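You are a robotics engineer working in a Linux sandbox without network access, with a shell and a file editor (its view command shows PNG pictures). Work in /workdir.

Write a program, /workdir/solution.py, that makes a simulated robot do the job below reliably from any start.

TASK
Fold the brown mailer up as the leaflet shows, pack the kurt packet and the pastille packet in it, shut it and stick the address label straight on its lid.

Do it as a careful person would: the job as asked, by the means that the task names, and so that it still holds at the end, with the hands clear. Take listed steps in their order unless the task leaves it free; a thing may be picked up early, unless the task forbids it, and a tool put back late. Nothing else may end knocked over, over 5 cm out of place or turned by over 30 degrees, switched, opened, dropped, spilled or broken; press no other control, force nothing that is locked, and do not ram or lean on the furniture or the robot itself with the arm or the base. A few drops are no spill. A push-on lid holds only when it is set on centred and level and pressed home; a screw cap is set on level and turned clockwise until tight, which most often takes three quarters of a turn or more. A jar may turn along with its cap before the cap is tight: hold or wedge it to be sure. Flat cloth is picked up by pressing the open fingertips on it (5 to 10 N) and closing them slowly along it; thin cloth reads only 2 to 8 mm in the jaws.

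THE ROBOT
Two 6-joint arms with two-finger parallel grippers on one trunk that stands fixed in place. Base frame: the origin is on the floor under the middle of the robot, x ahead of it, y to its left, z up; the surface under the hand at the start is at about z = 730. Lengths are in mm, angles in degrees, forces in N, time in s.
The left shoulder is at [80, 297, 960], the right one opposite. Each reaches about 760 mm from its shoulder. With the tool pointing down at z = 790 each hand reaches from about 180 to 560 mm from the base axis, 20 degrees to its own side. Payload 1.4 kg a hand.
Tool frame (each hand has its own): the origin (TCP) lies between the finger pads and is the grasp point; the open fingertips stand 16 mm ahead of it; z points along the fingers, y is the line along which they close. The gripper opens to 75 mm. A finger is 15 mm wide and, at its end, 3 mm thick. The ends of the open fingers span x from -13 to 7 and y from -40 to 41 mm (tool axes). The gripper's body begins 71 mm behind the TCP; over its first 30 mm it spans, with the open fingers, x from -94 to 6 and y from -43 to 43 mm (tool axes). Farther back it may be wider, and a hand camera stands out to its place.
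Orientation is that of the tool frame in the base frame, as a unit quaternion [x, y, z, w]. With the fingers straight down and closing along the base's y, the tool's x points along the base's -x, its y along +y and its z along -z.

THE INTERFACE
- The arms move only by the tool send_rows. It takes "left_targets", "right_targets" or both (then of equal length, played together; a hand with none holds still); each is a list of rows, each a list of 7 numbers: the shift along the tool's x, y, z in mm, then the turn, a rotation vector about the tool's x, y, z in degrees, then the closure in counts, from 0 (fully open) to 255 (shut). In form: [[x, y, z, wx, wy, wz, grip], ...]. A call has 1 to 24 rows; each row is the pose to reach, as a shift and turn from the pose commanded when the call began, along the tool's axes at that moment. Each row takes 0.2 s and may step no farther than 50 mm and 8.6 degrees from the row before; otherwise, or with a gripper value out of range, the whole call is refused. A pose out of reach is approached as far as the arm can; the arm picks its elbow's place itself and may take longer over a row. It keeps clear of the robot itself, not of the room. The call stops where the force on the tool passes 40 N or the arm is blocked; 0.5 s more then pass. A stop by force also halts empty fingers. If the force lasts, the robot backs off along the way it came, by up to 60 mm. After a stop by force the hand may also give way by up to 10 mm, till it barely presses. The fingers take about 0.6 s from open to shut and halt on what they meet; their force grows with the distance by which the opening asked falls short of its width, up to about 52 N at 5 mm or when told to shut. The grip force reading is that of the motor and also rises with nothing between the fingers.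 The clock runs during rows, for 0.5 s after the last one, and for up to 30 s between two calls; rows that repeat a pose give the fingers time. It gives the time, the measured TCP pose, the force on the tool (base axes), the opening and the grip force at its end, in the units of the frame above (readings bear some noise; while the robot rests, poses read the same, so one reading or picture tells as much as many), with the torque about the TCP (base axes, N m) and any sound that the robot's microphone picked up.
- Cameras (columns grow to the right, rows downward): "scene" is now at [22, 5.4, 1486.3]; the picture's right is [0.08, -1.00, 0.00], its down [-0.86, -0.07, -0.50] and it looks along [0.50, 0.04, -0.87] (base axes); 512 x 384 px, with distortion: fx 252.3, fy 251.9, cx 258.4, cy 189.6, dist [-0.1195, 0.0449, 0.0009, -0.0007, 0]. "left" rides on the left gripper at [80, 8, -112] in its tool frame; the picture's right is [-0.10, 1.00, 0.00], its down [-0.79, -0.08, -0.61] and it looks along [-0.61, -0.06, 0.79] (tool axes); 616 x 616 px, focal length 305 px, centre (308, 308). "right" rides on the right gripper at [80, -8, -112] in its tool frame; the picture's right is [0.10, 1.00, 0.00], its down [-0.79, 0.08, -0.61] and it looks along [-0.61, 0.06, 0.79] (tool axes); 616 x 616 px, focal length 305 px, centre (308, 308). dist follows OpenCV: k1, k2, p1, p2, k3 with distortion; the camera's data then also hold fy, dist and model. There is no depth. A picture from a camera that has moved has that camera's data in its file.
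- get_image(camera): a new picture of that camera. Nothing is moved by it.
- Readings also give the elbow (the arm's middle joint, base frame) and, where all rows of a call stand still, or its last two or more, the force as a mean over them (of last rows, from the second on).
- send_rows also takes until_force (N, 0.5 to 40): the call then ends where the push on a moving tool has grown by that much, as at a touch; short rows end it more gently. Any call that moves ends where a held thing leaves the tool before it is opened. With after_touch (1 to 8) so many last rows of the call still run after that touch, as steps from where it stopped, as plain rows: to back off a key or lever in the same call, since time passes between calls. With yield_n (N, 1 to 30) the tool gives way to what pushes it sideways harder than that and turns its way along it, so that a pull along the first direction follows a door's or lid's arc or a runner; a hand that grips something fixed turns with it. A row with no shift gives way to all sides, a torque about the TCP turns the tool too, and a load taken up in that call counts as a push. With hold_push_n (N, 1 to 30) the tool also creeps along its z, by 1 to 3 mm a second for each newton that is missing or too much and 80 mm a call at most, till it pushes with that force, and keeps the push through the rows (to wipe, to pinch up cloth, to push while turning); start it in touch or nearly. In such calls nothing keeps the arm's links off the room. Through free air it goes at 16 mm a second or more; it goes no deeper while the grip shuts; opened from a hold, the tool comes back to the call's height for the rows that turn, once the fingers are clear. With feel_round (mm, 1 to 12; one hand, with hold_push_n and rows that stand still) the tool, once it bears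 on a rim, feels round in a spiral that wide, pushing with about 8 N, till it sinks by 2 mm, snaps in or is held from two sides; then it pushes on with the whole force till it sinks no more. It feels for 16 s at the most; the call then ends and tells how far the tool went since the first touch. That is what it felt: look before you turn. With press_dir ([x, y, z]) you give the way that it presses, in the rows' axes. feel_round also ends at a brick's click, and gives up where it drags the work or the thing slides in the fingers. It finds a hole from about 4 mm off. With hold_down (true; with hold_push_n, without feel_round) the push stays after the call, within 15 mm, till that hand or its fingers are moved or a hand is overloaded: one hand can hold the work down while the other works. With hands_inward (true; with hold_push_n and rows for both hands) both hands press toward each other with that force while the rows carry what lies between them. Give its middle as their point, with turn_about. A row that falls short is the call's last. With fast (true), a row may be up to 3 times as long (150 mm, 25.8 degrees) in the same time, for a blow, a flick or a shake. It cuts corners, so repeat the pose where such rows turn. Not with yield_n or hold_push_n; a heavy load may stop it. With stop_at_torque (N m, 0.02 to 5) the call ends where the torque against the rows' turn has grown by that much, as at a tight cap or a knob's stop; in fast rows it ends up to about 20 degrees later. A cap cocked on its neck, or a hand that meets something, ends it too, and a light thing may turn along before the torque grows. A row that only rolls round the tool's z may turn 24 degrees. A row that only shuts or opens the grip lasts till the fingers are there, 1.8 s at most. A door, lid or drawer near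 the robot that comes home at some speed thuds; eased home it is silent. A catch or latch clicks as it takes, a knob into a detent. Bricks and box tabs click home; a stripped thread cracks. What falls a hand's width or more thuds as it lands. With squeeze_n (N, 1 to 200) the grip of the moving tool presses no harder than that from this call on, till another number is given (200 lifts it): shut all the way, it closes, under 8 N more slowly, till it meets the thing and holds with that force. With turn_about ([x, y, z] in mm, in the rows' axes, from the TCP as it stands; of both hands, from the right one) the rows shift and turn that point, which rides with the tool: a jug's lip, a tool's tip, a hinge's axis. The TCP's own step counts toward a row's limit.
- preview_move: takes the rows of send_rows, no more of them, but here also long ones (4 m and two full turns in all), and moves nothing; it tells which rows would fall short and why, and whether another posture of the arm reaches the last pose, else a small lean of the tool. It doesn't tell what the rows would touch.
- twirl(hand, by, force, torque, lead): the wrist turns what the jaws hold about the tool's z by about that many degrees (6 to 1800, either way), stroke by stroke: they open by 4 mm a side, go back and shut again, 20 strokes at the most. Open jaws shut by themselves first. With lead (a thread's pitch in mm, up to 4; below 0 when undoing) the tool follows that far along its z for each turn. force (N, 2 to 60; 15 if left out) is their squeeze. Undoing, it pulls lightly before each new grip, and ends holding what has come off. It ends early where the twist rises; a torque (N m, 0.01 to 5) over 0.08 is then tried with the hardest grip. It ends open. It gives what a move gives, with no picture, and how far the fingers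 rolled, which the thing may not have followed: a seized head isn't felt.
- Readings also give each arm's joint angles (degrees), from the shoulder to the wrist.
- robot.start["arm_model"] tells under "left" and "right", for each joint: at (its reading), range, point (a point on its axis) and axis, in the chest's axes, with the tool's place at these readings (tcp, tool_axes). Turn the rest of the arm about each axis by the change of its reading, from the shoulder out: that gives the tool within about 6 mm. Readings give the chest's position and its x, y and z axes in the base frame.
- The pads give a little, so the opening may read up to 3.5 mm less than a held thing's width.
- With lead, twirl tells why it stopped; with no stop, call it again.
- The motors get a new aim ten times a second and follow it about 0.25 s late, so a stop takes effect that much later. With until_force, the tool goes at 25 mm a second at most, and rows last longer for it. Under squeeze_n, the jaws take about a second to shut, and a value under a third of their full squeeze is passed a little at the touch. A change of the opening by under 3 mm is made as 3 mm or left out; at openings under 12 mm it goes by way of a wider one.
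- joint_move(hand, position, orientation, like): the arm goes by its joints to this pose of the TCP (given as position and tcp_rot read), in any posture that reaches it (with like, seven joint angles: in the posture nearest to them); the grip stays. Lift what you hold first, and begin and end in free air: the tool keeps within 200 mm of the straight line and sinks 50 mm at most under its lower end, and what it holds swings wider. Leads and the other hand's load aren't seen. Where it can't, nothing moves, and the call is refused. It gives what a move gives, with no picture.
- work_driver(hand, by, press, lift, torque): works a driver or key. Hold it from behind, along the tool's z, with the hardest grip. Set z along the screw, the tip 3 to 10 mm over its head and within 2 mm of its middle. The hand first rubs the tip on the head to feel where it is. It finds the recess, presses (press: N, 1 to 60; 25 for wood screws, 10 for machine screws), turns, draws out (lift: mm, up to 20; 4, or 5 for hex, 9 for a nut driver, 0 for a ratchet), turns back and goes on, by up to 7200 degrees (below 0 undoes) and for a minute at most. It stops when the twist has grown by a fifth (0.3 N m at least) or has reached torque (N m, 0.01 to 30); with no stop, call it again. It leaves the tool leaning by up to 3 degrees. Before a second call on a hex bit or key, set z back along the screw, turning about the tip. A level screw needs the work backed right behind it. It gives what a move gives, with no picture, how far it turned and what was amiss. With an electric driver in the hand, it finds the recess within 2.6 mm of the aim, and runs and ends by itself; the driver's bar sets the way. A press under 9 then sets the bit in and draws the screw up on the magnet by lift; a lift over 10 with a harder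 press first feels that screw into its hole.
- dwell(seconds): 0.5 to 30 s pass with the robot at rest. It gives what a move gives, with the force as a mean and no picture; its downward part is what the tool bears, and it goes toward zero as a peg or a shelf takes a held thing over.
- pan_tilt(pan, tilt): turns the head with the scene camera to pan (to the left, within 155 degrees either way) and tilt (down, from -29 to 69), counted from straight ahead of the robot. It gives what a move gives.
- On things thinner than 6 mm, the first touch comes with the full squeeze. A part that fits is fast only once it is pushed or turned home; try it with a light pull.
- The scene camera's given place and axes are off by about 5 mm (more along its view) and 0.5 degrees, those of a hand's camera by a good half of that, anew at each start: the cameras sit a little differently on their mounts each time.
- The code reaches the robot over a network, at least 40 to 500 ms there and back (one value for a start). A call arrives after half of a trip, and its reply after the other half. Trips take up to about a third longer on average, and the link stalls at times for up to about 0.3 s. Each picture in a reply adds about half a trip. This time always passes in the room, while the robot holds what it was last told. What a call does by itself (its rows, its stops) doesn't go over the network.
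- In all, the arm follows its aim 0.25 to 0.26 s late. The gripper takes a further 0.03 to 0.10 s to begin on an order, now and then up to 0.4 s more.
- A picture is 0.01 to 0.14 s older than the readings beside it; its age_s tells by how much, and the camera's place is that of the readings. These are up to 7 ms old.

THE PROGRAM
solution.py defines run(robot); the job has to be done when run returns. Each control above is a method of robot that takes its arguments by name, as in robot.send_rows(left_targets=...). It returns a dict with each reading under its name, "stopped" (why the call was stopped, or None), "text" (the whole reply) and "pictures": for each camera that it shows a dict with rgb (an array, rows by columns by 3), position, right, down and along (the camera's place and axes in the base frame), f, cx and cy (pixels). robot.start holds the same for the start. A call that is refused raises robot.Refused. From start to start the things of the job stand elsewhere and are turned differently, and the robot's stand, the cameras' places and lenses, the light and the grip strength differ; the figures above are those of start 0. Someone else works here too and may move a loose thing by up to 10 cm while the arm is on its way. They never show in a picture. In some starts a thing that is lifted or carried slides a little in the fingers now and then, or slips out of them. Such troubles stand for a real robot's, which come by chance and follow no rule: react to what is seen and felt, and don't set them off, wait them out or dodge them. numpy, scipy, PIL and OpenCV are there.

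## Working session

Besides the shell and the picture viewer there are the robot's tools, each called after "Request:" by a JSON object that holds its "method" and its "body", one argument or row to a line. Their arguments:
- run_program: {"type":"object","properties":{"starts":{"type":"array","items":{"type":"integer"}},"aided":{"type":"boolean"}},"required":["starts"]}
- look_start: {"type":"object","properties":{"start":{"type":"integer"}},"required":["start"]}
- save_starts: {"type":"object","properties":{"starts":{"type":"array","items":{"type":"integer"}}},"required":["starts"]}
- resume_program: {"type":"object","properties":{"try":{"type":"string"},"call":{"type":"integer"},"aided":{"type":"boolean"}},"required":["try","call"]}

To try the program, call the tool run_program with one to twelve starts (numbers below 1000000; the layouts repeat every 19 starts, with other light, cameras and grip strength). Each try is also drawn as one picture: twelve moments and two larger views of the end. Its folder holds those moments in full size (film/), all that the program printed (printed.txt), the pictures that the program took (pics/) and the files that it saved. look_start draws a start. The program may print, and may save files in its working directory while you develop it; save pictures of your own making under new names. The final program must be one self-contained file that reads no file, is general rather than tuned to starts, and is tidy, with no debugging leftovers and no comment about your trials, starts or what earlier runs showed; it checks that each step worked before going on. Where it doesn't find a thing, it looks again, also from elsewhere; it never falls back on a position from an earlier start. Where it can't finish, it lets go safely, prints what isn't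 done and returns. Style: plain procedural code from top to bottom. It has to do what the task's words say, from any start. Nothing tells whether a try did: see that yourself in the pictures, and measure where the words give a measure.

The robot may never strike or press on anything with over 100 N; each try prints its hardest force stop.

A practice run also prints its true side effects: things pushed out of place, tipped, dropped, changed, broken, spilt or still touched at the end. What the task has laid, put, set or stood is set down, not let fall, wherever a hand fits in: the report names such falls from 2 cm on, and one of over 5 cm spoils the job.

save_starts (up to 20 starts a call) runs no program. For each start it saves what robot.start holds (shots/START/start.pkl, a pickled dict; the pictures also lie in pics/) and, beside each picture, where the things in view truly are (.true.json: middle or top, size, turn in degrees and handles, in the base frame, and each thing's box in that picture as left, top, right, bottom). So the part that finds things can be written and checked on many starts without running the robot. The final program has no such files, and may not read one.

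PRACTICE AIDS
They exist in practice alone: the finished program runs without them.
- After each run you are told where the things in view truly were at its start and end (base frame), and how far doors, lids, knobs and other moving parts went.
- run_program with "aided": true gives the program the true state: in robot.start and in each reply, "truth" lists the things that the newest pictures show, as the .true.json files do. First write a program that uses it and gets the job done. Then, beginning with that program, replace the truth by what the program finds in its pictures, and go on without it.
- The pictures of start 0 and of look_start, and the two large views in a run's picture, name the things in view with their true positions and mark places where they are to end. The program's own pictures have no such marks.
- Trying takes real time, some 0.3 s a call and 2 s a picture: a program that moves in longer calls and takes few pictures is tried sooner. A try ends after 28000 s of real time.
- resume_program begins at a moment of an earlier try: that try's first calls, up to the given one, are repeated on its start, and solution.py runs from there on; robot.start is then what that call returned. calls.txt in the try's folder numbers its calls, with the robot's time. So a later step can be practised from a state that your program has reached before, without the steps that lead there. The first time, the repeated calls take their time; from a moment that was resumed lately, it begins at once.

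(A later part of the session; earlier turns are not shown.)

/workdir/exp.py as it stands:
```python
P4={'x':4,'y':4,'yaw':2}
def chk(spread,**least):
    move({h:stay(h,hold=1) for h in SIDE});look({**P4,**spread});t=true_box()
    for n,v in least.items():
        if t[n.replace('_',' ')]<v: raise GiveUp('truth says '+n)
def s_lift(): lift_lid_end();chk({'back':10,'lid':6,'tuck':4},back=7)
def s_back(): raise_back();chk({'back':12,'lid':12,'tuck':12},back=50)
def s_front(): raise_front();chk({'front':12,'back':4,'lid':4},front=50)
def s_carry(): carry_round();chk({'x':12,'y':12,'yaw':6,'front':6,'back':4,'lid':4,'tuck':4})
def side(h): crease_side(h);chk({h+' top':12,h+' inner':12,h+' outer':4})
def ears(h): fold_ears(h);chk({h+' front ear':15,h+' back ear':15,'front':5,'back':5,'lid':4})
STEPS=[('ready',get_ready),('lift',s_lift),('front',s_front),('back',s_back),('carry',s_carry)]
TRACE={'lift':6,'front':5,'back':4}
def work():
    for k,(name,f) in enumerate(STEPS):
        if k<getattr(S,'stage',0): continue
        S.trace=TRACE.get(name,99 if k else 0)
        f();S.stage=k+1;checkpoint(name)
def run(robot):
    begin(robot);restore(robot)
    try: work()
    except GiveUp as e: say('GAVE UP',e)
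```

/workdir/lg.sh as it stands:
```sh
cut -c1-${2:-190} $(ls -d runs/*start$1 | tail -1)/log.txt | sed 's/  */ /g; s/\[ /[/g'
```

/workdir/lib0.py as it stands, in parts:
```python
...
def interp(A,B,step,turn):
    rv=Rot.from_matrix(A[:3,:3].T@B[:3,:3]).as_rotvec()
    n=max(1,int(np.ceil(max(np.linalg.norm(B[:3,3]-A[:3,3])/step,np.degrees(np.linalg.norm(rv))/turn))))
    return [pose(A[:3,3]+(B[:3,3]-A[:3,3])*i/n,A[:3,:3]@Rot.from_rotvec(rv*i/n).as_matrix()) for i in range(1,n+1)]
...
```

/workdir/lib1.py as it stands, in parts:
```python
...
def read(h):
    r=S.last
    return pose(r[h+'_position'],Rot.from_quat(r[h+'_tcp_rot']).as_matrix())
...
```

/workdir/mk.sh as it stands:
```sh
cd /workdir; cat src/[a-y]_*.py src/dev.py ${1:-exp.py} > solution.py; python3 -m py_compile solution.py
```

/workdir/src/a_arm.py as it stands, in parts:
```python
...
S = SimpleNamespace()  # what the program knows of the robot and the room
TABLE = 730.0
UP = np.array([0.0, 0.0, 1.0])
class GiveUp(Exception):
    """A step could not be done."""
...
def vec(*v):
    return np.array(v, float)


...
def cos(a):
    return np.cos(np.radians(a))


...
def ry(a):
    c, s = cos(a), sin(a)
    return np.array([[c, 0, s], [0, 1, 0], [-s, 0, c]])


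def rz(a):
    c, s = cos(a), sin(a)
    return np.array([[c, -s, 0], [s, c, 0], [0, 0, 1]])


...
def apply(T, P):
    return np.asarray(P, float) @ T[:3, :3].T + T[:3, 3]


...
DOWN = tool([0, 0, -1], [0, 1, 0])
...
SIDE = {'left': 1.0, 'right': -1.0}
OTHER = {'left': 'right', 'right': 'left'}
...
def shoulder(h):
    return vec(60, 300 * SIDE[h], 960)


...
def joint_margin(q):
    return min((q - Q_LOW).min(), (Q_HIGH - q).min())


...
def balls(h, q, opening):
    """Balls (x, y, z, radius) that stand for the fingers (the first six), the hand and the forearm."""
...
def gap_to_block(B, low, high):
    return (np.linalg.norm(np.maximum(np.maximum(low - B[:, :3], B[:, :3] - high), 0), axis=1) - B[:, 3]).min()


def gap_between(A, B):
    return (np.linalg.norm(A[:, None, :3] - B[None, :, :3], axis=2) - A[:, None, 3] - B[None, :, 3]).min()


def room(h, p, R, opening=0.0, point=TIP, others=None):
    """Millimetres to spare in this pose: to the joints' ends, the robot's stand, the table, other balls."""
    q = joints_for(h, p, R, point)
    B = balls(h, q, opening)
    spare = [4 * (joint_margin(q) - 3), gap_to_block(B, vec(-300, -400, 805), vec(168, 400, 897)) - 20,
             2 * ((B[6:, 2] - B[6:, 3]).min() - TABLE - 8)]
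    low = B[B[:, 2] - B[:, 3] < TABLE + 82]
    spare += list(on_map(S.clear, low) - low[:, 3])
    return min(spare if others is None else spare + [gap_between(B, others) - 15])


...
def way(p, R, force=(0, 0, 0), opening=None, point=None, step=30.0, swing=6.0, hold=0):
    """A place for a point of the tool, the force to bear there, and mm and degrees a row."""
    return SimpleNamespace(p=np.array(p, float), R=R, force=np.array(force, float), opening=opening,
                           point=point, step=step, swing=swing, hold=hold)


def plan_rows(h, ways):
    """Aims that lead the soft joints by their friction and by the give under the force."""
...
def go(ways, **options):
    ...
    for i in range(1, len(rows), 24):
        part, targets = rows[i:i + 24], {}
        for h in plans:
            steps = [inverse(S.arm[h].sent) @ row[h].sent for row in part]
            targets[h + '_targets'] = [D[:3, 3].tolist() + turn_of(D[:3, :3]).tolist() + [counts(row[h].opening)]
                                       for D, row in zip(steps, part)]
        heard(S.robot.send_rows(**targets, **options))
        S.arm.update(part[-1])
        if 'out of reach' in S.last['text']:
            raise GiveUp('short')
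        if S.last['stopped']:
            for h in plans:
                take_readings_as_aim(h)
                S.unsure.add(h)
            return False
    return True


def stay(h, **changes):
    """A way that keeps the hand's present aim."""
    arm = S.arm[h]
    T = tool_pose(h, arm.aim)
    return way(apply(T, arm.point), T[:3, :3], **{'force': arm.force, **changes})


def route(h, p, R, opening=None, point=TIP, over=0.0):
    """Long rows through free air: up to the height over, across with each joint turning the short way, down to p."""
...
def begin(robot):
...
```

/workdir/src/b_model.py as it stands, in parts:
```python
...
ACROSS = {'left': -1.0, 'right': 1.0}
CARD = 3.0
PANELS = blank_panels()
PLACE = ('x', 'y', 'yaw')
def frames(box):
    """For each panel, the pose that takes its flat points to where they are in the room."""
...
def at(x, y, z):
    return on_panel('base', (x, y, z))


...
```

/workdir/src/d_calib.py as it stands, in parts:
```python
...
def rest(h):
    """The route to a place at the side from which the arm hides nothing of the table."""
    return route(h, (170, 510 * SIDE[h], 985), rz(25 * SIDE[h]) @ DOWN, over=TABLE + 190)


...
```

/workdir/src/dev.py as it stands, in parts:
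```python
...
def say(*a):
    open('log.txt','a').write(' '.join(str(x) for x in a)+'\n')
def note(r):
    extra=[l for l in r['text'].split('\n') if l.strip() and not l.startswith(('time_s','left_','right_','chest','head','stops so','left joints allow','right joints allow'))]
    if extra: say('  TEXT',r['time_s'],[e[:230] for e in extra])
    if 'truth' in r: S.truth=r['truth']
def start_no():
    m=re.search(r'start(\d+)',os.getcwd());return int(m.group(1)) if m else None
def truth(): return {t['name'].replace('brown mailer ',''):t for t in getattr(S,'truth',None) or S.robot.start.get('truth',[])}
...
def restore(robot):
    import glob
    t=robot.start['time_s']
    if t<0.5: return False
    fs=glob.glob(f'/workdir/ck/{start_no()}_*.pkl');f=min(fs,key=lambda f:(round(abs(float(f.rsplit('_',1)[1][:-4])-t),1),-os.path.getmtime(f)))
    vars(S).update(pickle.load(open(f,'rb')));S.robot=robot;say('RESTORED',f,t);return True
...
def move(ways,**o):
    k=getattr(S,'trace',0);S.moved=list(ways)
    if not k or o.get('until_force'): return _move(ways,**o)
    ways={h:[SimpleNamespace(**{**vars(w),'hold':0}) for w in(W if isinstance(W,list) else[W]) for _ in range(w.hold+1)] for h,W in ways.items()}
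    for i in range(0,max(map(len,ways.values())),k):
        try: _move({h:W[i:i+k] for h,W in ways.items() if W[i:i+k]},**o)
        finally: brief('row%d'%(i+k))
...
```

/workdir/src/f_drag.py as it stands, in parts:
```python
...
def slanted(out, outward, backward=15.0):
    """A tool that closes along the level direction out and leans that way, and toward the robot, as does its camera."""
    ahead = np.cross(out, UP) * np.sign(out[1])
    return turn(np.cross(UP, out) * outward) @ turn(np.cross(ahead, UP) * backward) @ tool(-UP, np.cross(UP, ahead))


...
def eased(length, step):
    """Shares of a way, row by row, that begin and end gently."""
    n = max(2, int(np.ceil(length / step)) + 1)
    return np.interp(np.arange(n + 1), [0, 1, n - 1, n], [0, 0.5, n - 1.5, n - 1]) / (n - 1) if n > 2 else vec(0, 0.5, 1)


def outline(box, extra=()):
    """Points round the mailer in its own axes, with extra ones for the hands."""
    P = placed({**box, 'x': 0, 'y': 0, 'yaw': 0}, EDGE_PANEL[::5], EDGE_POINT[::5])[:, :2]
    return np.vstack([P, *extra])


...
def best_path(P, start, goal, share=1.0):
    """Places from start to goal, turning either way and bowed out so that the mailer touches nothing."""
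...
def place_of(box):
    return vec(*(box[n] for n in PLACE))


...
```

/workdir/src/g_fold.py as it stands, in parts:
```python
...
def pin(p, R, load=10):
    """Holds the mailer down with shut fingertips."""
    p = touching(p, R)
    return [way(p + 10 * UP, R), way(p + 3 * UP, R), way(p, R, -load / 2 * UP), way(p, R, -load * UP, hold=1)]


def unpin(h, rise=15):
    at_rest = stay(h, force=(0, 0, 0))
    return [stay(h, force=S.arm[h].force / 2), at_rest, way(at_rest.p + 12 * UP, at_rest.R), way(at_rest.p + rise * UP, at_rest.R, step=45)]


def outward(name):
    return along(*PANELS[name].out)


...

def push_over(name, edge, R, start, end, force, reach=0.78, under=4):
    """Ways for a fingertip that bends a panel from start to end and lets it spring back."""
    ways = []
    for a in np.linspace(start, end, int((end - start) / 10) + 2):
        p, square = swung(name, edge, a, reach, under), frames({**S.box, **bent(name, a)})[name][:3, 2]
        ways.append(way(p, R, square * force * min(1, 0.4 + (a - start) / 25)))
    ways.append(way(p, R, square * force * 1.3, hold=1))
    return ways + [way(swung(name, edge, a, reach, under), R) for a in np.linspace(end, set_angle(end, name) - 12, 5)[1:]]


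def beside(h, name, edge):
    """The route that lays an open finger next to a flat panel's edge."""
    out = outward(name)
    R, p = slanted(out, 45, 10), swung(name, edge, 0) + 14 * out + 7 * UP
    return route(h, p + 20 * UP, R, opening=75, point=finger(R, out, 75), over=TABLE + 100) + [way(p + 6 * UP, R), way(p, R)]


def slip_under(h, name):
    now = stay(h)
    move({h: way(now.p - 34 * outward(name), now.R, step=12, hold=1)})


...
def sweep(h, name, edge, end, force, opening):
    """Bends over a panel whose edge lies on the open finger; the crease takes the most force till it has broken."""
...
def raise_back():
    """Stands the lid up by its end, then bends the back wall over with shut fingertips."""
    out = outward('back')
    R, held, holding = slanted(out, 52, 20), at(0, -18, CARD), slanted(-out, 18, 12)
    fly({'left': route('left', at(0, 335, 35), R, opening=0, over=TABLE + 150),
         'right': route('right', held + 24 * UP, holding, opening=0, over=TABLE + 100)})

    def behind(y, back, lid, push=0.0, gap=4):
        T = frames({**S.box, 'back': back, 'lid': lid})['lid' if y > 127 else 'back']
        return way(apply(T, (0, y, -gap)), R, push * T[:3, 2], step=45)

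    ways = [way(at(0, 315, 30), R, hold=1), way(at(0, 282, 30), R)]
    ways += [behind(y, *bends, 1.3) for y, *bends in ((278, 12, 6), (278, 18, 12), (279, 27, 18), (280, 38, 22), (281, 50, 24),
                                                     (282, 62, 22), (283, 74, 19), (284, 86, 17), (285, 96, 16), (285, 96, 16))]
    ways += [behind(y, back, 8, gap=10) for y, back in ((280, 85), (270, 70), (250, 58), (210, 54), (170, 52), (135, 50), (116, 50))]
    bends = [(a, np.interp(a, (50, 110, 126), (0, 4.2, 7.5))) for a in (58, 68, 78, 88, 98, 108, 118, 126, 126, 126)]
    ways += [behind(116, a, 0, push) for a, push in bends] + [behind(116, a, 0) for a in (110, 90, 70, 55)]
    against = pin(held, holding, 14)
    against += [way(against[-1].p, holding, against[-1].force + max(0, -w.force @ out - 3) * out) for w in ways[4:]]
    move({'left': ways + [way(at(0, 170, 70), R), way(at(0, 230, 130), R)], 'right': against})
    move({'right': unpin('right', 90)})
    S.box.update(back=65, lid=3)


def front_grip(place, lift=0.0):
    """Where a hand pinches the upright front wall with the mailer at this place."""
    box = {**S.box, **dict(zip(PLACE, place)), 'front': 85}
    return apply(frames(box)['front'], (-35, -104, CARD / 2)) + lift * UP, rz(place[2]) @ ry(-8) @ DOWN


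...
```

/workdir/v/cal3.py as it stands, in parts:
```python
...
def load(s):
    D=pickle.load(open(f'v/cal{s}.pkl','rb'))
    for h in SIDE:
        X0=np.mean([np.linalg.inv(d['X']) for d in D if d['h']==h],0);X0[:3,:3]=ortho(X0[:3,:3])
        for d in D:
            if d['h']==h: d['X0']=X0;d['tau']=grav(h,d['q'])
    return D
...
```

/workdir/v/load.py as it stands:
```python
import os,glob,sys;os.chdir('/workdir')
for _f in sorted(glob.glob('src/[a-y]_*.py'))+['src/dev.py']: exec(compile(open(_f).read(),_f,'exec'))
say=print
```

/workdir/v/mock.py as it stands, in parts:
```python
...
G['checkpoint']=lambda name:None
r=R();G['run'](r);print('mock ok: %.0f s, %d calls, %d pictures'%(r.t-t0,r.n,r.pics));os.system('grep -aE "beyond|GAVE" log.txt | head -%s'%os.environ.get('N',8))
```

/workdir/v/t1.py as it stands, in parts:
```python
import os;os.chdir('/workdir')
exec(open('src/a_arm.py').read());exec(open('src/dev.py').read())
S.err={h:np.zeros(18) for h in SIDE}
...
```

```bash
cd /workdir; python3 - <<'E'
s=open('src/g_fold.py').read()
i=s.index('def front_grip')
s=s[:i]+'''def front_grip(h, place=None):
    """Where a hand pinches the upright front wall with the mailer at this place."""
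    box = {**S.box, **dict(zip(PLACE, place_of(S.box) if place is None else place)), 'front': 85}
    return apply(frames(box)['front'], (35 * ACROSS[h], -104, CARD / 2)), rz(box['yaw'] + 90 - 90 * SIDE[h]) @ ry(-8) @ DOWN


def take_front(h, others, over=TABLE + 120):
    p, R = front_grip(h)
    start = p + 10 * outward('front')
    fly({h: route(h, start + 45 * UP, R, opening=60, over=over), **others})
    move({h: [way(start + 15 * UP, R), way(start, R, hold=1), way(p, R, opening=0, hold=3)]})


def leave_front(h):
    now = stay(h)
    p = now.p + 8 * outward('front')
    return [way(now.p, now.R, hold=1), way(p, now.R, opening=50, hold=2), way(p + 55 * UP, now.R)]


def carry_round():
    """Takes the mailer by its front wall and slides it round till its sides point to the two arms."""
    fly({'right': rest('right'), 'left': way(at(0, 290, 150), stay('left').R)})
    take_front('left', {}, over=TABLE + 270)
    path = best_path(outline(S.box), place_of(S.box), S.second_place)
    places = [[np.interp(t, np.linspace(0, 1, len(path)), c) for c in path.T] for t in eased(abs(path[-1, 2] - path[0, 2]), 6)]
    move({'left': [way(*front_grip('left', place), step=45, swing=8.3) for place in places]})
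    S.box.update(zip(PLACE, S.second_place))
    move({'left': leave_front('left')})


def pushing(p, R, way_on):
    """Where the shut fingertips are when their end touches p on its way in this direction."""
    return p + 5.5 * R[:, 0] - way_on * (abs(way_on @ R) @ (8, 3, 0))


def ear_ways(h, wall):
    """Ways for shut fingertips that get behind an ear and bend it far in; its wall gives as it is pushed."""
    name, out, back = '%s %s ear' % (h, wall), outward(h + ' outer'), wall == 'back'
    ways = []
    for a, push in ((-40, 0), (-18, 0), (0, 0.3), (12, 1.2), *((a, 2) for a in range(24, 61, 12)), *((a, 1.5) for a in range(72, 133, 12)),
                    (137, 2), (137, 2), (115, 0), (90, 0), (60, 0)):
        R = slanted(out, np.interp(a, (20, 90), (45, 30)), np.interp(a, (20, 110), (5, 15) if back else (28, 8)))
        T = frames({**S.box, name: a, wall: S.box[wall] + 8 * push * cos(a)})[name]
        p = apply(T, (ACROSS[h] * 144, 93 if back else -93, 0))
        ways.append(way(pushing(p, R, T[:3, 2]), R, push * T[:3, 2]))
    return ways


def fold_ears(h):
    other, out = OTHER[h], outward(h + ' outer')
    held, holding = at(-ACROSS[h] * 138, 0, CARD), slanted(-out, 30, 15)
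    for wall in ('front', 'back'):
        ways = ear_ways(h, wall)
        routes = {h: route(h, ways[0].p + 45 * out + 25 * UP, ways[0].R, opening=0, over=TABLE + 110)}
        if wall == 'front':
            routes[other] = route(other, held + 24 * UP, holding, opening=0, over=TABLE + 110)
        fly(routes)
        ways = {h: [way(ways[0].p + 20 * out + 5 * UP, ways[0].R)] + ways + [way(ways[-1].p + 50 * UP + 25 * out, ways[-1].R)]}
        move({**ways, other: pin(held, holding, 12)} if wall == 'front' else ways)
        S.box['%s %s ear' % (h, wall)] = 72
    move({other: unpin(other, 90)})


def crease_side(h):
    """Lifts the mailer to get a finger under a side flap, then bends the inner wall over while the outer one is held flat."""
    other, name, edge = OTHER[h], h + ' inner', (ACROSS[h] * 229.3, -10)
    take_front(other, {h: beside(h, name, edge)})
    p, R = front_grip(other)
    move({other: way(p + 42 * UP + 8 * outward('back'), R, step=15)})
    slip_under(h, name, 30)
    move({other: way(p + 10 * UP, R, step=15)})
    move({other: leave_front(other)})
    held, holding = at(ACROSS[h] * 124, -8, CARD), slanted(-outward(name), 42, 10)
    fly({other: route(other, held + 75 * UP, holding, opening=0, over=TABLE + 110)})
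    move({other: [way(held + 30 * UP, holding)] + pin(held, holding, 14)})
    sweep(h, name, edge, 140, 4, 24)
    move({other: unpin(other, 100)})
'''
s=s.replace('''def slip_under(h, name):
    now = stay(h)
    move({h: way(now.p - 34 * outward(name)''','''def slip_under(h, name, far=34):
    now = stay(h)
    move({h: way(now.p - far * outward(name)''')
i=s.index('def push_over');j=s.index('def beside')
s=s[:i]+s[j:]
s=s.replace("way(at(0, 170, 70), R), way(at(0, 230, 130), R)]","way(at(0, 170, 70), R), way(at(0, 290, 150), R, step=45)]").replace("S.box.update(back=65, lid=3)","S.box.update(back=55, lid=0)")
open('src/g_fold.py','w').write(s)
d=open('src/dev.py').read()
d+='''
def card_points(box):
    from matplotlib.path import Path
    out=[];names=[]
    for (n,p),T in zip(PANELS.items(),frames(box).values()):
        lo,hi=p.outline.min(0),p.outline.max(0);g=np.mgrid[lo[0]:hi[0]:4,lo[1]:hi[1]:4].reshape(2,-1).T
        g=np.array([q for q in g if cv2.pointPolygonTest(p.outline.astype(np.float32),tuple(map(float,q)),False)>=0])
        out.append(apply(T,np.insert(g,2,1.5,axis=1)));names+=[n]*len(g)
    return np.vstack(out),names
def graze(routes,tag,least=6,first=0):
    P,names=card_points(S.box);tree=cKDTree(P);bodies={}
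    for h,W in routes.items():
        worst=(99,);prev=S.arm[h]
        for i,arm in enumerate(plan_rows(h,W if isinstance(W,list) else [W])):
            for t in(.5,1):
                B=balls(h,prev.aim+(arm.aim-prev.aim)*t,arm.opening)[first:];d,k=tree.query(B[:,:3]);d=d-B[:,3];j=d.argmin()
                if d[j]<worst[0]: worst=(round(d[j]),'row',i,'ball',int(j+first),names[k[j]])
            prev=arm
        if worst[0]<least: say('  GRAZE',tag,'t%.0f'%S.last['time_s'],h,*worst)
if 'mock' in os.getcwd():
    _fly=fly;_go=go
    def fly(routes): graze(routes,'fly');_fly(routes)
    def go(ways,**o):
        if not o.get('fast'): graze(ways,'move',4,6)
        r=_go(ways,**o);g=gap_between(*[balls(h,S.arm[h].aim,S.arm[h].opening) for h in SIDE])
        if g<15: say('  GRAZE arms t%.0f'%S.last['time_s'],round(g))
        return r
'''.replace("    from matplotlib.path import Path\n","")
open('src/dev.py','w').write(d)
e=open('exp.py').read()
e=e.replace("('carry',s_carry)]","('carry',s_carry),('earsR',lambda:ears('right')),('earsL',lambda:ears('left')),('sideR',lambda:side('right'))]").replace("TRACE={'lift':6,'front':5,'back':4}","TRACE={'earsR':6,'sideR':5}")
open('exp.py','w').write(e)
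E
sed -i 's/beyond|GAVE/beyond|GAVE|GRAZE/' v/mock.py; sh mk.sh; N=30 python3 v/mock.py 41 137.3
```

```text
Traceback (most recent call last):
  File "/workdir/v/mock.py", line 47, in <module>
    r=R();G['run'](r);print('mock ok: %.0f s, %d calls, %d pictures'%(r.t-t0,r.n,r.pics));os.system('grep -aE "beyond|GAVE|GRAZE" log.txt | head -%s'%os.environ.get('N',8))
          ~~~~~~~~^^^
  File "solution.py", line 1443, in run
    try: work()
         ~~~~^^
  File "solution.py", line 1440, in work
    f();S.stage=k+1;checkpoint(name)
    ~^^
  File "solution.py", line 1431, in s_carry
    def s_carry(): carry_round();chk({'x':12,'y':12,'yaw':6,'front':6,'back':4,'lid':4,'tuck':4})
                   ~~~~~~~~~~~^^
  File "solution.py", line 1263, in carry_round
    fly({'right': rest('right'), 'left': way(at(0, 290, 150), stay('left').R)})
    ~~~^^^^^^^^^^^^^^^^^^^^^^^^^^^^^^^^^^^^^^^^^^^^^^^^^^^^^^^^^^^^^^^^^^^^^^^^
  File "solution.py", line 1417, in fly
    def fly(routes): graze(routes,'fly');_fly(routes)
                                         ~~~~^^^^^^^^
  File "solution.py", line 342, in fly
    bodies = {h: [balls(h, arm.aim, arm.opening) for arm in [S.arm[h]] + plan_rows(h, routes[h])] for h in SIDE}
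                                                                         ~~~~~~~~~^^^^^^^^^^^^^^
  File "solution.py", line 268, in plan_rows
    for w in ways:
             ^^^^
TypeError: 'types.SimpleNamespace' object is not iterable
```

```bash
cd /workdir; sed -i "s/'left': way(at(0, 290, 150), stay('left').R)})/'left': [way(at(0, 290, 150), stay('left').R)]})/" src/g_fold.py; sh mk.sh; N=30 python3 v/mock.py 41 137.3
```

```text
beyond reach left [ 394.     0.7 1000. ] [36.6 52.5 19.6 99.8 83.9 40.1]
beyond reach left [ 388.4  -60.6 1000. ] [ 46.4  58.7  10.6 103.3  93.9  47.3]
beyond reach left [ 385.6  -91.2 1000. ] [ 50.8  59.6  10.6 102.4  98.8  50.5]
beyond reach left [385.6 -91.2 816.3] [50.7 53.6 30.2 88.8 98.8 50.4]
beyond reach left [ 394.     0.7 1000. ] [36.6 52.5 19.6 99.8 83.9 40.1]
beyond reach left [ 388.4  -60.6 1000. ] [ 46.4  58.7  10.6 103.3  93.9  47.3]
beyond reach left [ 385.6  -91.2 1000. ] [ 50.8  59.6  10.6 102.4  98.8  50.5]
beyond reach left [385.6 -91.2 816.3] [50.7 53.6 30.2 88.8 98.8 50.4]
  GRAZE move t146 left -22 row 15 ball 14 tuck
mock ok: 92 s, 42 calls, 12 pictures
```

```bash
cd /workdir; python3 - <<'E'
s=open('src/g_fold.py').read()
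s=s.replace("@ ry(-8) @ DOWN","@ ry(-22) @ DOWN")
s=s.replace("def take_front(h, others, over=TABLE + 120):","def take_front(h, others):").replace("start + 45 * UP, R, opening=60, over=over)","start + 45 * UP, R, opening=60, over=TABLE + 120)")
s=s.replace("""    fly({'right': rest('right'), 'left': [way(at(0, 290, 150), stay('left').R)]})
    take_front('left', {}, over=TABLE + 270)
""","""    R = front_grip('left')[1]
    fly({'right': rest('right'), 'left': [way(at(0, 290, 150), stay('left').R), way(at(-20, 280, 255), R, step=45, swing=14),
                                          way(at(-35, 170, 255), R, step=60), way(at(-35, -40, 130), R, step=70)]})
    take_front('left', {})
""")
open('src/g_fold.py','w').write(s)
E
sh mk.sh; N=30 python3 v/mock.py 41 137.3
```

```text
  GRAZE move t144 left -21 row 12 ball 14 left wing
mock ok: 89 s, 42 calls, 12 pictures
```

Request:
{"method": "resume_program", "body": {
  "try": "runs/036_start41",
  "call": 85,
  "aided": true
}}

```text
start 41: the program ran to its end; ended at 154 s after 10 calls; force stops 0; side effects: none; picture: runs/037_start41/film.png
truly, at the start (base frame, mm): brown mailer middle [503.0, -78.0, 731.0], turned 48.0 degrees; kurt packet middle [394.0, 370.0, 740.0], turned 1.0 degrees; brown mailer inside top [500.0, -76.0, 733.0], turned 48.0 degrees; pastille packet middle [515.0, 479.0, 739.0], turned -69.0 degrees; address label middle [405.0, -359.0, 805.0], turned -104.0 degrees; brown mailer tuck flap middle [297.0, 110.0, 731.0], turned to -0.0 degrees (shut 90.0, open 0.0); label feeder middle [437.0, -367.0, 767.0], turned -104.0 degrees; brown mailer lid middle [364.0, 50.0, 731.0], turned to -0.0 degrees (shut 90.0, open 0.0); brown mailer right lid wing middle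 [437.0, 132.0, 731.0], turned to 0.0 degrees (shut 90.0, open 0.0); brown mailer left lid wing middle [288.0, -31.0, 731.0], turned to 0.0 degrees (shut 90.0, open 0.0); brown mailer back wall middle [433.0, -14.0, 731.0], turned to -0.0 degrees (shut 90.0, open 0.0); brown mailer left inner wall middle [369.0, -225.0, 731.0], turned to 0.0 degrees (shut 90.0, open 0.0); brown mailer right back ear middle [517.0, 76.0, 731.0], turned to 0.0 degrees (shut 90.0, open 0.0); brown mailer left wall top middle [392.0, -200.0, 731.0], turned to 0.0 degrees (shut 90.0, open 0.0); brown mailer left back ear middle [350.0, -106.0, 731.0], turned to 0.0 degrees (shut 90.0, open 0.0); brown mailer left front ear middle [489.0, -233.0, 731.0], turned to -0.0 degrees (shut 90.0, open 0.0)
truly, at the end (base frame, mm): brown mailer middle [434.0, 33.0, 731.0], turned -90.0 degrees; kurt packet middle [379.0, 408.0, 740.0], turned 1.0 degrees; brown mailer inside top [438.0, 33.0, 733.0], turned -90.0 degrees; pastille packet middle [515.0, 479.0, 739.0], turned -69.0 degrees; address label middle [405.0, -359.0, 805.0], turned -104.0 degrees; brown mailer left front ear middle [359.0, 157.0, 759.0], turned to -1.3 degrees (shut 90.0, open 0.0); brown mailer front wall middle [358.0, 34.0, 760.0], turned to 67.0 degrees (shut 90.0, open 0.0); brown mailer left outer wall middle [435.0, 163.0, 732.0], turned to 0.2 degrees (shut 90.0, open 0.0); brown mailer left wall top middle [435.0, 198.0, 732.0], turned to -0.0 degrees (shut 90.0, open 0.0); brown mailer left back ear middle [519.0, 156.0, 754.0], turned to 0.2 degrees (shut 90.0, open 0.0); brown mailer left inner wall middle [436.0, 232.0, 732.0], turned to 0.0 degrees (shut 90.0, open 0.0); brown mailer back wall middle [520.0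, 32.0, 755.0], turned to 47.7 degrees (shut 90.0, open 0.0); brown mailer left lid wing middle [585.0, 142.0, 825.0], turned to 0.2 degrees (shut 90.0, open 0.0); brown mailer lid middle [583.0, 32.0, 824.0], turned to -0.4 degrees (shut 90.0, open 0.0); brown mailer right front ear middle [357.0, -90.0, 759.0], turned to -1.1 degrees (shut 90.0, open 0.0); brown mailer right outer wall middle [433.0, -97.0, 732.0], turned to 0.4 degrees (shut 90.0, open 0.0)
truly, parts that move: brown mailer tuck flap turns from 90 (shut) to 0 (open) degrees: -0 at the start, -1.3 to 1.8 on the way, -1.3 at the end; brown mailer lid turns from 90 (shut) to 0 (open) degrees: -0 at the start, -14.4 to 20.4 on the way, -0.4 at the end; brown mailer right lid wing turns from 90 (shut) to 0 (open) degrees: 0 at the start, 0 to 0.2 on the way, 0.2 at the end; brown mailer left lid wing turns from 90 (shut) to 0 (open) degrees: 0 at the start, 0 to 0.2 on the way, 0.2 at the end; brown mailer back wall turns from 90 (shut) to 0 (open) degrees: -0 at the start, -0 to 119.4 on the way, 47.7 at the end; brown mailer left inner wall turns from 90 (shut) to 0 (open) degrees: 0 at the start, 0 to 0 on the way, 0 at the end; brown mailer right back ear turns from 90 (shut) to 0 (open) degrees: 0 at the start, 0 to 0.3 on the way, 0.3 at the end; brown mailer left wall top turns from 90 (shut) to 0 (open) degrees: 0 at the start, 0 to 0 on the way, -0 at the end
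```

```bash
cd /workdir; sh lg.sh 41 230 | head -70
```

```text
RESTORED /workdir/ck/41_137.3.pkl 137.8
 row99 t144.4 l aim[-35 -67 41] off[2 -3 7] w2 box [431, -23, 734] -1.0 {F88, feL-1, B50, feR-1}
 row99 t148.8 l aim[-57 101 41] off[4 -5 2] w2 box [436, 34, 733] -89.0 {F87, feL-1, B48, feR-1}
 row99 t150.8 l aim[-35 -75 96] off[8 11 8] w50 box [434, 33, 731] -90.0 {F67, feL-1, B48, feR-1}
 row99 t151.8 l aim[-35 -75 96] off[4 5 7] w50 r aim[563 -260 255] off[4 1 -1] w0 box [434, 33, 731] -90.0 {F67, feL-1, B48, feR-1}
 LOOK 7 t152 share 0.91 x 432±0.4(434) y 36±0.6(33) yaw -90±0.1(-90) front 66±0.4(67) back 49±0.9(48) lid -1±1.5(-0) tuck -7±6.5(-7)
CHECKPOINT carry 151.8
 TEXT 154.4 ["right hand out of reach, approached as far as the arm can: row 4 (row 4: the arm would meet the robot's body; short by 9.0 mm and 1.0 degrees)"]
GAVE UP short
```

```bash
cd /workdir; cat > v/d2.py <<'E'
exec(open('/workdir/v/load.py').read())
import pickle
vars(S).update(pickle.load(open('ck/41_151.8.pkl','rb')))
h='right';ways=ear_ways(h,'front');out=outward('right outer')
for a in plan_rows(h,route(h, ways[0].p + 45 * out + 25 * UP, ways[0].R, opening=0, over=TABLE + 110)):
    B=balls(h,a.aim,0);print(a.aim,'tip',B[0,:3],'cam',B[14,:3],'wrist',B[15,:3],B[16,:3],'plat',gap_to_block(B, vec(-300, -400, 805), vec(168, 400, 897)).round())
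E
python3 v/d2.py; tail -3 runs/037_start41/calls.txt
```

```text
[-54.   -3.  104.6  76.5  86.6 -28.8] tip [ 181.1 -482.4  977.7] cam [ 103.7 -449.2 1101.5] wrist [ 212.9 -500.5 1159.8] [ 211.5 -496.9 1233.7] plat 113.0
[-46.  -14.3 117.9  68.8  81.7 -20.7] tip [ 201.5 -428.6  957. ] cam [ 108.1 -396.1 1069.4] wrist [ 209.2 -446.2 1141.8] [ 202.1 -437.7 1215. ] plat 71.0
[-36.1 -23.5 129.   61.   76.9 -10.8] tip [ 221.9 -374.9  936.3] cam [ 113.9 -349.2 1036.8] wrist [ 206.  -400.2 1119.7] [ 191.6 -388.7 1191.4] plat 63.0
[-24.5 -29.9 138.7  51.2  72.9   0.7] tip [ 242.3 -321.4  915.6] cam [ 122.4 -307.6 1004.3] wrist [ 206.5 -362.1 1093.3] [ 182.8 -350.7 1162.5] plat 71.0
[-12.6 -31.5 147.2  37.5  69.4  12.5] tip [ 262.9 -268.   894.9] cam [ 134.8 -270.5  972.4] wrist [ 213.5 -330.7 1062.6] [ 180.1 -322.9 1128.2] plat 51.0
[ -2.1 -25.7 154.   18.2  65.5  22.7] tip [ 283.5 -214.7  874.1] cam [ 151.7 -237.   941.5] wrist [ 229.5 -303.5 1028. ] [ 188.  -301.8 1089.3] plat 21.0
[  6.  -10.2 156.9  -5.9  60.3  30.8] tip [ 304.3 -161.4  853.2] cam [ 173.9 -205.8  911.8] wrist [ 255.9 -277.3  990.1] [ 208.8 -282.2 1047. ] plat -8.0
[  9.2   0.3 155.9 -17.7  57.   34.2] tip [ 314.8 -134.8  842.7] cam [ 187.1 -190.8  897.3] wrist [ 273.1 -263.5  970. ] [ 224.1 -271.4 1024.9] plat -5.0
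[  9.2   8.4 157.8 -27.8  57.   34.2] tip [ 314.8 -134.8  817.9] cam [ 187.1 -190.8  872.5] wrist [ 273.1 -263.5  945.2] [ 224.1 -271.4 1000.1] plat -5.0
[  9.2  17.7 158.8 -38.   57.   34.2] tip [ 314.8 -134.8  793. ] cam [ 187.1 -190.8  847.6] wrist [ 273.1 -263.5  920.3] [ 224.1 -271.4  975.2] plat -5.0
[  9.2  27.5 158.9 -47.9  57.   34.2] tip [ 314.8 -134.8  768.2] cam [ 187.1 -190.8  822.8] wrist [ 273.1 -263.5  895.5] [ 224.1 -271.4  950.3] plat -5.0
93 152.1 s get_image
94 152.3 s get_image
95 154.4 s send_rows
```

```bash
cd /workdir; python3 - <<'E'
s=open('src/g_fold.py').read()
s=s.replace("(5, 15) if back else (28, 8)","(5, 15) if back else (14, 8)").replace("for a, push in ((-40, 0), (-18, 0),","for a, push in ((-30, 0), (-18, 0),")
s=s.replace("""    move({'left': leave_front('left')})
""","""    move({'left': leave_front('left')})
    fly({h: ready(h) for h in SIDE})
""")
s=s.replace("def front_grip","""def ready(h):
    \"\"\"The route to a place beside the mailer from which the hand's camera sees it.\"\"\"
    return route(h, at(200 * ACROSS[h], -30, 150), slanted(outward(h + ' outer'), 20, 5), over=TABLE + 130)


def front_grip""")
open('src/g_fold.py','w').write(s)
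a=open('src/a_arm.py').read()
a=a.replace("""    spare = [4 * (joint_margin(q) - 3), gap_to_block(B, vec(-300, -400, 805), vec(168, 400, 897)) - 20,
             2 * ((B[6:, 2] - B[6:, 3]).min() - TABLE - 8)]""","""    spare = [4 * (joint_margin(q) - 3), gap_to_stand(h, B) - 20, 2 * ((B[6:, 2] - B[6:, 3]).min() - TABLE - 8)]""")
a=a.replace("def gap_between(A, B):","""def gap_to_stand(h, B):
    column = gap_to_block(B[:-5], shoulder(h) - (0, 0, 100), shoulder(h) + (0, 0, 40)) - 55
    return min(column, gap_to_block(B, vec(-300, -400, 805), vec(168, 400, 897)))


def gap_between(A, B):""")
a=a.replace("""        if 'out of reach' in S.last['text']:
            raise GiveUp('short')
""","")
open('src/a_arm.py','w').write(a)
d=open('src/dev.py').read()
d=d.replace("""                if d[j]<worst[0]:""","""                g=gap_to_stand(h,balls(h,prev.aim+(arm.aim-prev.aim)*t,arm.opening))-8
                if g<worst[0]: worst=(round(g),'row',i,'stand')
                if d[j]<worst[0]:""")
d=d.replace("""    if 'truth' in r: S.truth=r['truth']
def start_no""","""    if 'truth' in r: S.truth=r['truth']
    if 'out of reach' in r['text']: raise GiveUp('short')
def start_no""")
open('src/dev.py','w').write(d)
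e=open('exp.py').read()
e=e.replace("begin(robot);restore(robot)","begin(robot);restore(robot)\n    if S.stage==5: fly({h: ready(h) for h in SIDE})")
open('exp.py','w').write(e)
E
sh mk.sh; N=30 python3 v/mock.py 41 151.8
```

```text
mock ok: 76 s, 37 calls, 9 pictures
```

Request:
{"method": "resume_program", "body": {
  "try": "runs/037_start41",
  "call": 94,
  "aided": true
}}

```text
start 41: the program ran to its end; ended at 230 s after 48 calls; force stops 0; side effects: none; picture: runs/038_start41/film.png
truly, at the start (base frame, mm): brown mailer middle [503.0, -78.0, 731.0], turned 48.0 degrees; kurt packet middle [394.0, 370.0, 740.0], turned 1.0 degrees; brown mailer inside top [500.0, -76.0, 733.0], turned 48.0 degrees; pastille packet middle [515.0, 479.0, 739.0], turned -69.0 degrees; address label middle [405.0, -359.0, 805.0], turned -104.0 degrees; brown mailer tuck flap middle [297.0, 110.0, 731.0], turned to -0.0 degrees (shut 90.0, open 0.0); label feeder middle [437.0, -367.0, 767.0], turned -104.0 degrees; brown mailer lid middle [364.0, 50.0, 731.0], turned to -0.0 degrees (shut 90.0, open 0.0); brown mailer right lid wing middle [437.0, 132.0, 731.0], turned to 0.0 degrees (shut 90.0, open 0.0); brown mailer left lid wing middle [288.0, -31.0, 731.0], turned to 0.0 degrees (shut 90.0, open 0.0); brown mailer back wall middle [433.0, -14.0, 731.0], turned to -0.0 degrees (shut 90.0, open 0.0); brown mailer left inner wall middle [369.0, -225.0, 731.0], turned to 0.0 degrees (shut 90.0, open 0.0); brown mailer right back ear middle [517.0, 76.0, 731.0], turned to 0.0 degrees (shut 90.0, open 0.0); brown mailer left wall top middle [392.0, -200.0, 731.0], turned to 0.0 degrees (shut 90.0, open 0.0); brown mailer left back ear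 middle [350.0, -106.0, 731.0], turned to 0.0 degrees (shut 90.0, open 0.0); brown mailer left front ear middle [489.0, -233.0, 731.0], turned to -0.0 degrees (shut 90.0, open 0.0)
truly, at the end (base frame, mm): brown mailer middle [430.0, 41.0, 732.0], turned -91.0 degrees; kurt packet middle [379.0, 408.0, 740.0], turned 1.0 degrees; brown mailer inside top [434.0, 41.0, 733.0], turned -91.0 degrees; pastille packet middle [515.0, 479.0, 739.0], turned -69.0 degrees; address label middle [405.0, -359.0, 805.0], turned -104.0 degrees; brown mailer right front ear middle [377.0, -63.0, 770.0], turned to 68.6 degrees (shut 90.0, open 0.0); brown mailer right inner wall middle [426.0, -140.0, 764.0], turned to 1.4 degrees (shut 90.0, open 0.0); brown mailer right back ear middle [495.0, -65.0, 772.0], turned to 70.4 degrees (shut 90.0, open 0.0); brown mailer right outer wall middle [427.0, -89.0, 731.0], turned to -0.0 degrees (shut 90.0, open 0.0); brown mailer right wall top middle [426.0, -122.0, 735.0], turned to 57.8 degrees (shut 90.0, open 0.0); brown mailer right lid wing middle [583.0, -73.0, 819.0], turned to 0.2 degrees (shut 90.0, open 0.0); brown mailer front wall middle [354.0, 43.0, 760.0], turned to 67.2 degrees (shut 90.0, open 0.0); brown mailer back wall middle [517.0, 39.0, 754.0], turned to 44.2 degrees (shut 90.0, open 0.0); label feeder middle [437.0, -367.0, 767.0], turned -104.0 degrees; brown mailer lid middle [585.0, 37.0, 818.0], turned to -0.8 degrees (shut 90.0, open 0.0); brown mailer left front ear middle [382.0, 145.0, 770.0], turned to 73.4 degrees (shut 90.0, open 0.0)
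truly, parts that move: brown mailer tuck flap turns from 90 (shut) to 0 (open) degrees: -0 at the start, -1.3 to -0 on the way, -1.3 at the end; brown mailer lid turns from 90 (shut) to 0 (open) degrees: -0 at the start, -0.8 to -0 on the way, -0.8 at the end; brown mailer right lid wing turns from 90 (shut) to 0 (open) degrees: 0 at the start, 0 to 0.2 on the way, 0.2 at the end; brown mailer left lid wing turns from 90 (shut) to 0 (open) degrees: 0 at the start, 0 to 0.2 on the way, 0.2 at the end; brown mailer back wall turns from 90 (shut) to 0 (open) degrees: -0 at the start, -0 to 52.9 on the way, 44.2 at the end; brown mailer left inner wall turns from 90 (shut) to 0 (open) degrees: 0 at the start, 0 to 0 on the way, 0 at the end; brown mailer right back ear turns from 90 (shut) to 0 (open) degrees: 0 at the start, 0 to 120.1 on the way, 70.4 at the end; brown mailer left wall top turns from 90 (shut) to 0 (open) degrees: 0 at the start, 0 to 0.4 on the way, 0.4 at the end
```

```bash
cd /workdir; sh lg.sh 41 230 | head -70
```

```text
RESTORED /workdir/ck/41_151.8.pkl 152.3
 row6 t159.2 r aim[143 -63 31] off[-4 12 5] w0 l aim[-138 0 6] off[1 -6 -2] w0 box [435, 33, 733] -90.0 {feL-1, F69, B48}
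 row12 t161.1 r aim[95 -37 48] off[-7 4 5] w0 l aim[-138 0 6] off[2 -6 -2] w0 box [435, 33, 731] -90.0 {feL-1, F63, B48}
 row18 t162.9 r aim[81 -38 47] off[0 8 7] w0 l aim[-138 0 6] off[2 -6 -2] w0 box [435, 33, 731] -90.0 {feL-1, F56, B48}
 row24 t164.5 r aim[150 -46 93] off[-1 9 5] w0 l aim[-138 0 6] off[2 -6 -2] w0 box [435, 33, 731] -90.0 {feL-1, F56, B48}
 row6 t169.2 r aim[143 62 32] off[-4 -7 0] w0 box [435, 33, 734] -90.0 {oL2, beR29, feL-1, B51, F56}
 row12 t171.0 r aim[94 42 55] off[-5 -6 -3] w0 box [435, 33, 732] -90.0 {beR102, feL-1, B46}
 row18 t172.8 r aim[78 43 53] off[-1 -5 -8] w0 box [435, 33, 731] -90.0 {beR120, feL-1, B41, F56}
 row24 t174.6 r aim[150 49 98] off[0 7 3] w0 box [435, 33, 731] -90.0 {feL-1, beR71, F56, B41}
 row6 t176.2 l aim[-138 0 96] off[4 15 10] w0 box [435, 32, 732] -90.0 {beR71, feL-1, B41}
 row6 t177.2 l aim[-138 0 96] off[4 6 9] w0 r aim[150 49 98] off[0 6 3] w0 box [435, 32, 732] -90.0 {beR71, feL-1, B41}
 LOOK 8 t177 share 0.83 x 432±0.2(435) y 33±0.2(32) yaw -89±0.0(-90) right front ear 62±2.6(73) right back ear 73±1.5(71) front 54±1.7(54) back 43±0.5(43) lid -1±0.7(-1)
CHECKPOINT earsR 177.2
 row99 t186.1 l aim[-150 -55 97] off[3 14 5] w0 r aim[138 0 6] off[1 -3 1] w0 box [435, 33, 731] -90.0 {feR73, beR71, feL74, B41}
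 row99 t194.1 l aim[-150 53 99] off[1 6 0] w0 box [435, 33, 731] -90.0 {feR73, beR71, beL69, feL74}
 row99 t195.8 r aim[138 0 96] off[-4 18 13] w0 box [435, 33, 732] -90.0 {beL69, beR71, feR73}
 row99 t196.8 l aim[-150 53 99] off[1 3 3] w0 r aim[138 0 96] off[-2 8 10] w0 box [435, 33, 732] -90.0 {beL69, beR71, feR73, feL74}
 LOOK 9 t197 share 0.92 x 432±0.1(435) y 37±0.2(33) yaw -90±0.0(-90) left front ear 64±1.6(74) left back ear 73±1.5(69) front 56±0.8(56) back 39±0.5(39) lid 4±0.7(4)
CHECKPOINT earsL 196.8
 row5 t202.2 l aim[-35 -67 41] off[6 15 7] w2 box [448, 24, 733] -91.0 {F87, feL74, feR73, beR70, beL69, B44}
 row10 t203.3 l aim[-35 -67 41] off[6 15 7] w2 box [448, 24, 733] -91.0 {F87, feL74, feR73, beR70, beL69, B44}
 row5 t204.5 l aim[-35 -59 83] off[4 6 2] w2 box [441, 26, 751] -91.0 {F72, feL74, feR73, beR70, beL69}
 row5 t205.9 r aim[213 -10 8] off[3 -2 -2] w75 box [438, 29, 750] -91.0 {F72, oR2, feL74, feR73, beR70, beL69, B44}
 row5 t207.2 l aim[-35 -67 51] off[-1 1 2] w2 box [434, 33, 735] -90.0 {iR2, tR2, F87, feL74, oR4, feR73, beR70, beL69, B44}
 row5 t208.8 l aim[-35 -75 51] off[0 -1 -2] w50 box [436, 33, 746] -90.0 {iR1, F68, tR1, oR1, feL74, feR73, beR70, beL69, B44}
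 row10 t209.8 l aim[-35 -75 106] off[7 11 8] w50 box [436, 33, 747] -90.0 {iR1, tR1, oR1, F68, feL74, feR73, beR70, beL69, B44}
 row5 t214.7 l aim[124 -8 6] off[3 -5 2] w0 box [431, 41, 731] -92.0 {iR4, tR5, feR66, beR70, F67, B44, feL73}
 row10 t215.5 l aim[124 -8 6] off[3 -6 2] w0 box [431, 41, 731] -92.0 {iR4, tR5, feR66, beR70, F67, B44, feL73}
 row5 t217.1 r aim[212 -10 27] off[-4 2 5] w24 box [430, 41, 731] -91.0 {iR13, tR16, feR66, beR70, F67, B44, feL73}
 row10 t218.6 r aim[197 -10 45] off[-3 2 4] w24 box [430, 41, 731] -91.0 {iR14, tR37, feR66, beR70, F67, B44, feL73}
 felt right inner 56.0
 row5 t219.6 r aim[197 -10 45] off[-7 1 6] w24 box [430, 41, 731] -91.0 {iR14, tR41, feR66, beR70, F67, B44, feL73}
 felt right inner 60.0
 row5 t220.6 r aim[197 -10 45] off[-10 1 9] w24 box [430, 41, 731] -91.0 {iR14, tR44, feR66, beR70, F67, B44, feL73}
 felt right inner 63.0
 row5 t222.2 r aim[144 -10 53] off[-1 -3 1] w24 box [430, 41, 731] -91.0 {iR12, tR95, feR66, beR70, F67, B44, feL73, beL69}
 row10 t223.9 r aim[142 -10 52] off[4 0 -2] w24 box [430, 41, 731] -91.0 {iR6, tR99, feR69, beR70, F67, B44, feL73, beL69}
 row15 t226.0 r aim[227 -10 115] off[2 5 -1] w24 box [430, 41, 731] -91.0 {tR58, feR69, iR1, beR70, F67, B44, feL73}
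 row5 t228.2 l aim[124 -8 106] off[6 4 9] w0 box [430, 41, 732] -91.0 {feR69, iR1, beR70, tR58, F67, B44, feL73}
 row5 t229.2 l aim[124 -8 106] off[2 -1 8] w0 r aim[227 -10 115] off[2 2 0] w24 box [430, 41, 732] -91.0 {feR69, iR1, beR70, tR58, F67, B44, feL73}
 LOOK 10 t229 share 0.65 x 431±0.3(430) y 43±0.5(41) yaw -90±0.1(-91) right top 35±8.9(58) right inner 18±9.0(1) right outer 6±0.6(-0)
CHECKPOINT sideR 229.2
```

```bash
cd /workdir; grep -a "row" runs/035_start41/log.txt | sed 's/  */ /g; s/\[ /[/g' | cut -c1-170 | sed -n '4,14p'; ls runs | tr '\n' ' '; grep -aohE "\bF1[0-9][0-9]\b|F: 1[0-9][0-9]" runs/*/log.txt | sort | uniq -c | sort -k2 | tail -8
```

```text
 row5 t100.0 l aim[0 205 90] off[5 1 1] w0 box [426, -20, 740] 0.0 {lid4, tuck1, B11}
 row10 t103.0 l aim[30 -5 6] off[-4 -2 2] w0 box [426, -20, 734] 0.0 {F12, B11}
 row15 t104.0 l aim[30 -5 6] off[-4 -3 0] w0 box [426, -20, 731] 0.0 {F17, B11}
 row5 t105.7 r aim[30 -109 26] off[-1 5 -4] w34 box [426, -20, 731] 0.0 {F30, B11}
 row10 t107.1 r aim[30 -95 42] off[-1 5 -2] w34 box [426, -20, 731] 0.0 {F55, B11}
 row5 t108.1 r aim[30 -95 42] off[-1 10 0] w34 box [426, -20, 731] 0.0 {F62, B11}
 row5 t109.8 r aim[30 -46 49] off[1 -1 -1] w34 box [426, -20, 731] 0.0 {F112, B11}
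 row10 t111.4 r aim[30 -44 49] off[2 0 0] w34 box [426, -20, 731] 0.0 {F118, B11, feR-1, feL-1}
 row15 t113.4 r aim[30 -121 115] off[6 1 0] w34 box [426, -20, 731] 0.0 {F67, B11, feR-1, feL-1}
 row5 t115.4 l aim[30 -5 96] off[6 -6 9] w0 box [426, -20, 732] 0.0 {F67, B11, feR-1, feL-1, lid5}
 row5 t116.4 l aim[30 -5 96] off[3 -5 7] w0 r aim[30 -121 115] off[3 1 0] w34 box [426, -20, 732] 0.0 {F67, B11, feR-1, feL-1, lid5}
002_start0 003_start0 004_start0 005_start0 005_start12 005_start7 007_start10 007_start29 007_start48 007_start67 008_start23 008_start4 008_start42 009_start12 009_start4 010_start12 010_start23 010_start31 010_start4 011_start1 011_start19 012_start12 012_start31 013_start12 013_start31 013_start50 014_start16 014_start35 014_start54 015_start16 015_start35 015_start54 016_start54 017_start54 018_start54 019_start16 019_start4 020_start54 021_start21 021_start22 021_start24 021_start26 021_start27 021_start28 021_start29 021_start37 022_start22 022_start29 022_start37 023_start117 023_start60 023_start79 023_start98 024_start29 025_start117 025_start60 025_start98 026_start29 027_start61 028_start68 028_start80 029_start41 029_start56 030_start41 031_start24 031_start29 031_start56 032_start41 033_start41 034_start41 035_start41 036_start41 037_start41 038_start41       1 F: 100
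      1 F: 105
      1 F: 113
      1 F: 114
      2 F: 116
      1 F: 127
      1 F: 132
      2 F: 133
```

View /workdir/runs/038_start41/look10.jpg

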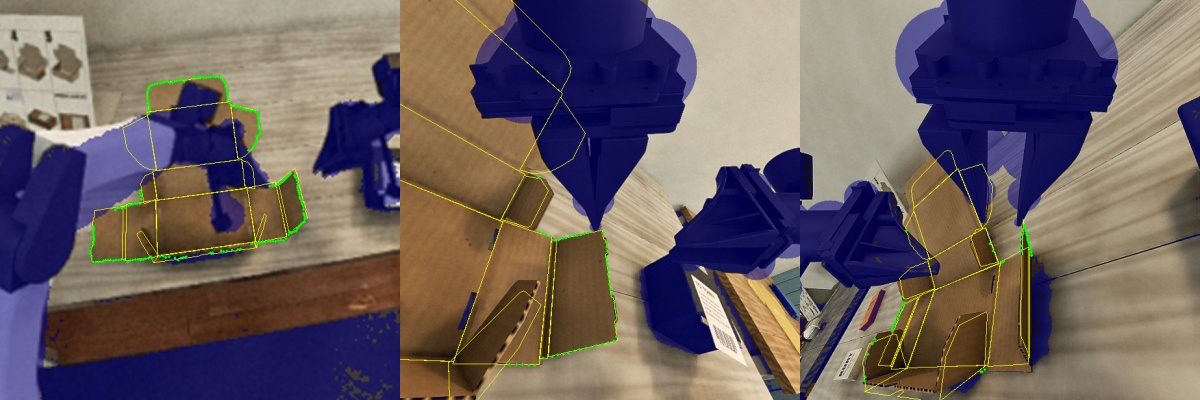

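```bash
cd /workdir; for f in $(grep -alE "F: 1(27|32|33)" runs/*/log.txt); do echo $f; grep -aoE "t [0-9.]+|F: -?[0-9]+" $f | paste -sd' ' | cut -c1-900; done; tail -5 runs/038_start41/calls.txt
```

```text
runs/020_start54/log.txt
t 74.2 F: 10 t 79.4 F: 10 t 81.0 F: 10 t 84.5 F: 10 t 86.3 F: 10 t 88.1 F: 18 t 89.5 F: 23 t 90.9 F: 35 t 92.3 F: 80 t 92.3 F: 80 t 95.1 F: 40 t 102.6 F: 53 t 104.0 F: 73 t 105.3 F: 87 t 105.3 F: 87 t 108.6 F: 35 t 111.3 F: 58 t 113.1 F: 75 t 114.5 F: 90 t 115.9 F: 105 t 117.3 F: 113 t 118.9 F: 116 t 118.9 F: 116 t 122.1 F: 62 t 125.1 F: 85 t 126.5 F: 100 t 127.9 F: 114 t 129.3 F: 127 t 130.7 F: 132 t 132.1 F: 133 t 132.1 F: 133 t 135.5 F: 75 t 136.7
138 228.2 s send_rows
139 229.2 s send_rows
140 229.3 s get_image
141 229.5 s get_image
142 229.7 s get_image
```

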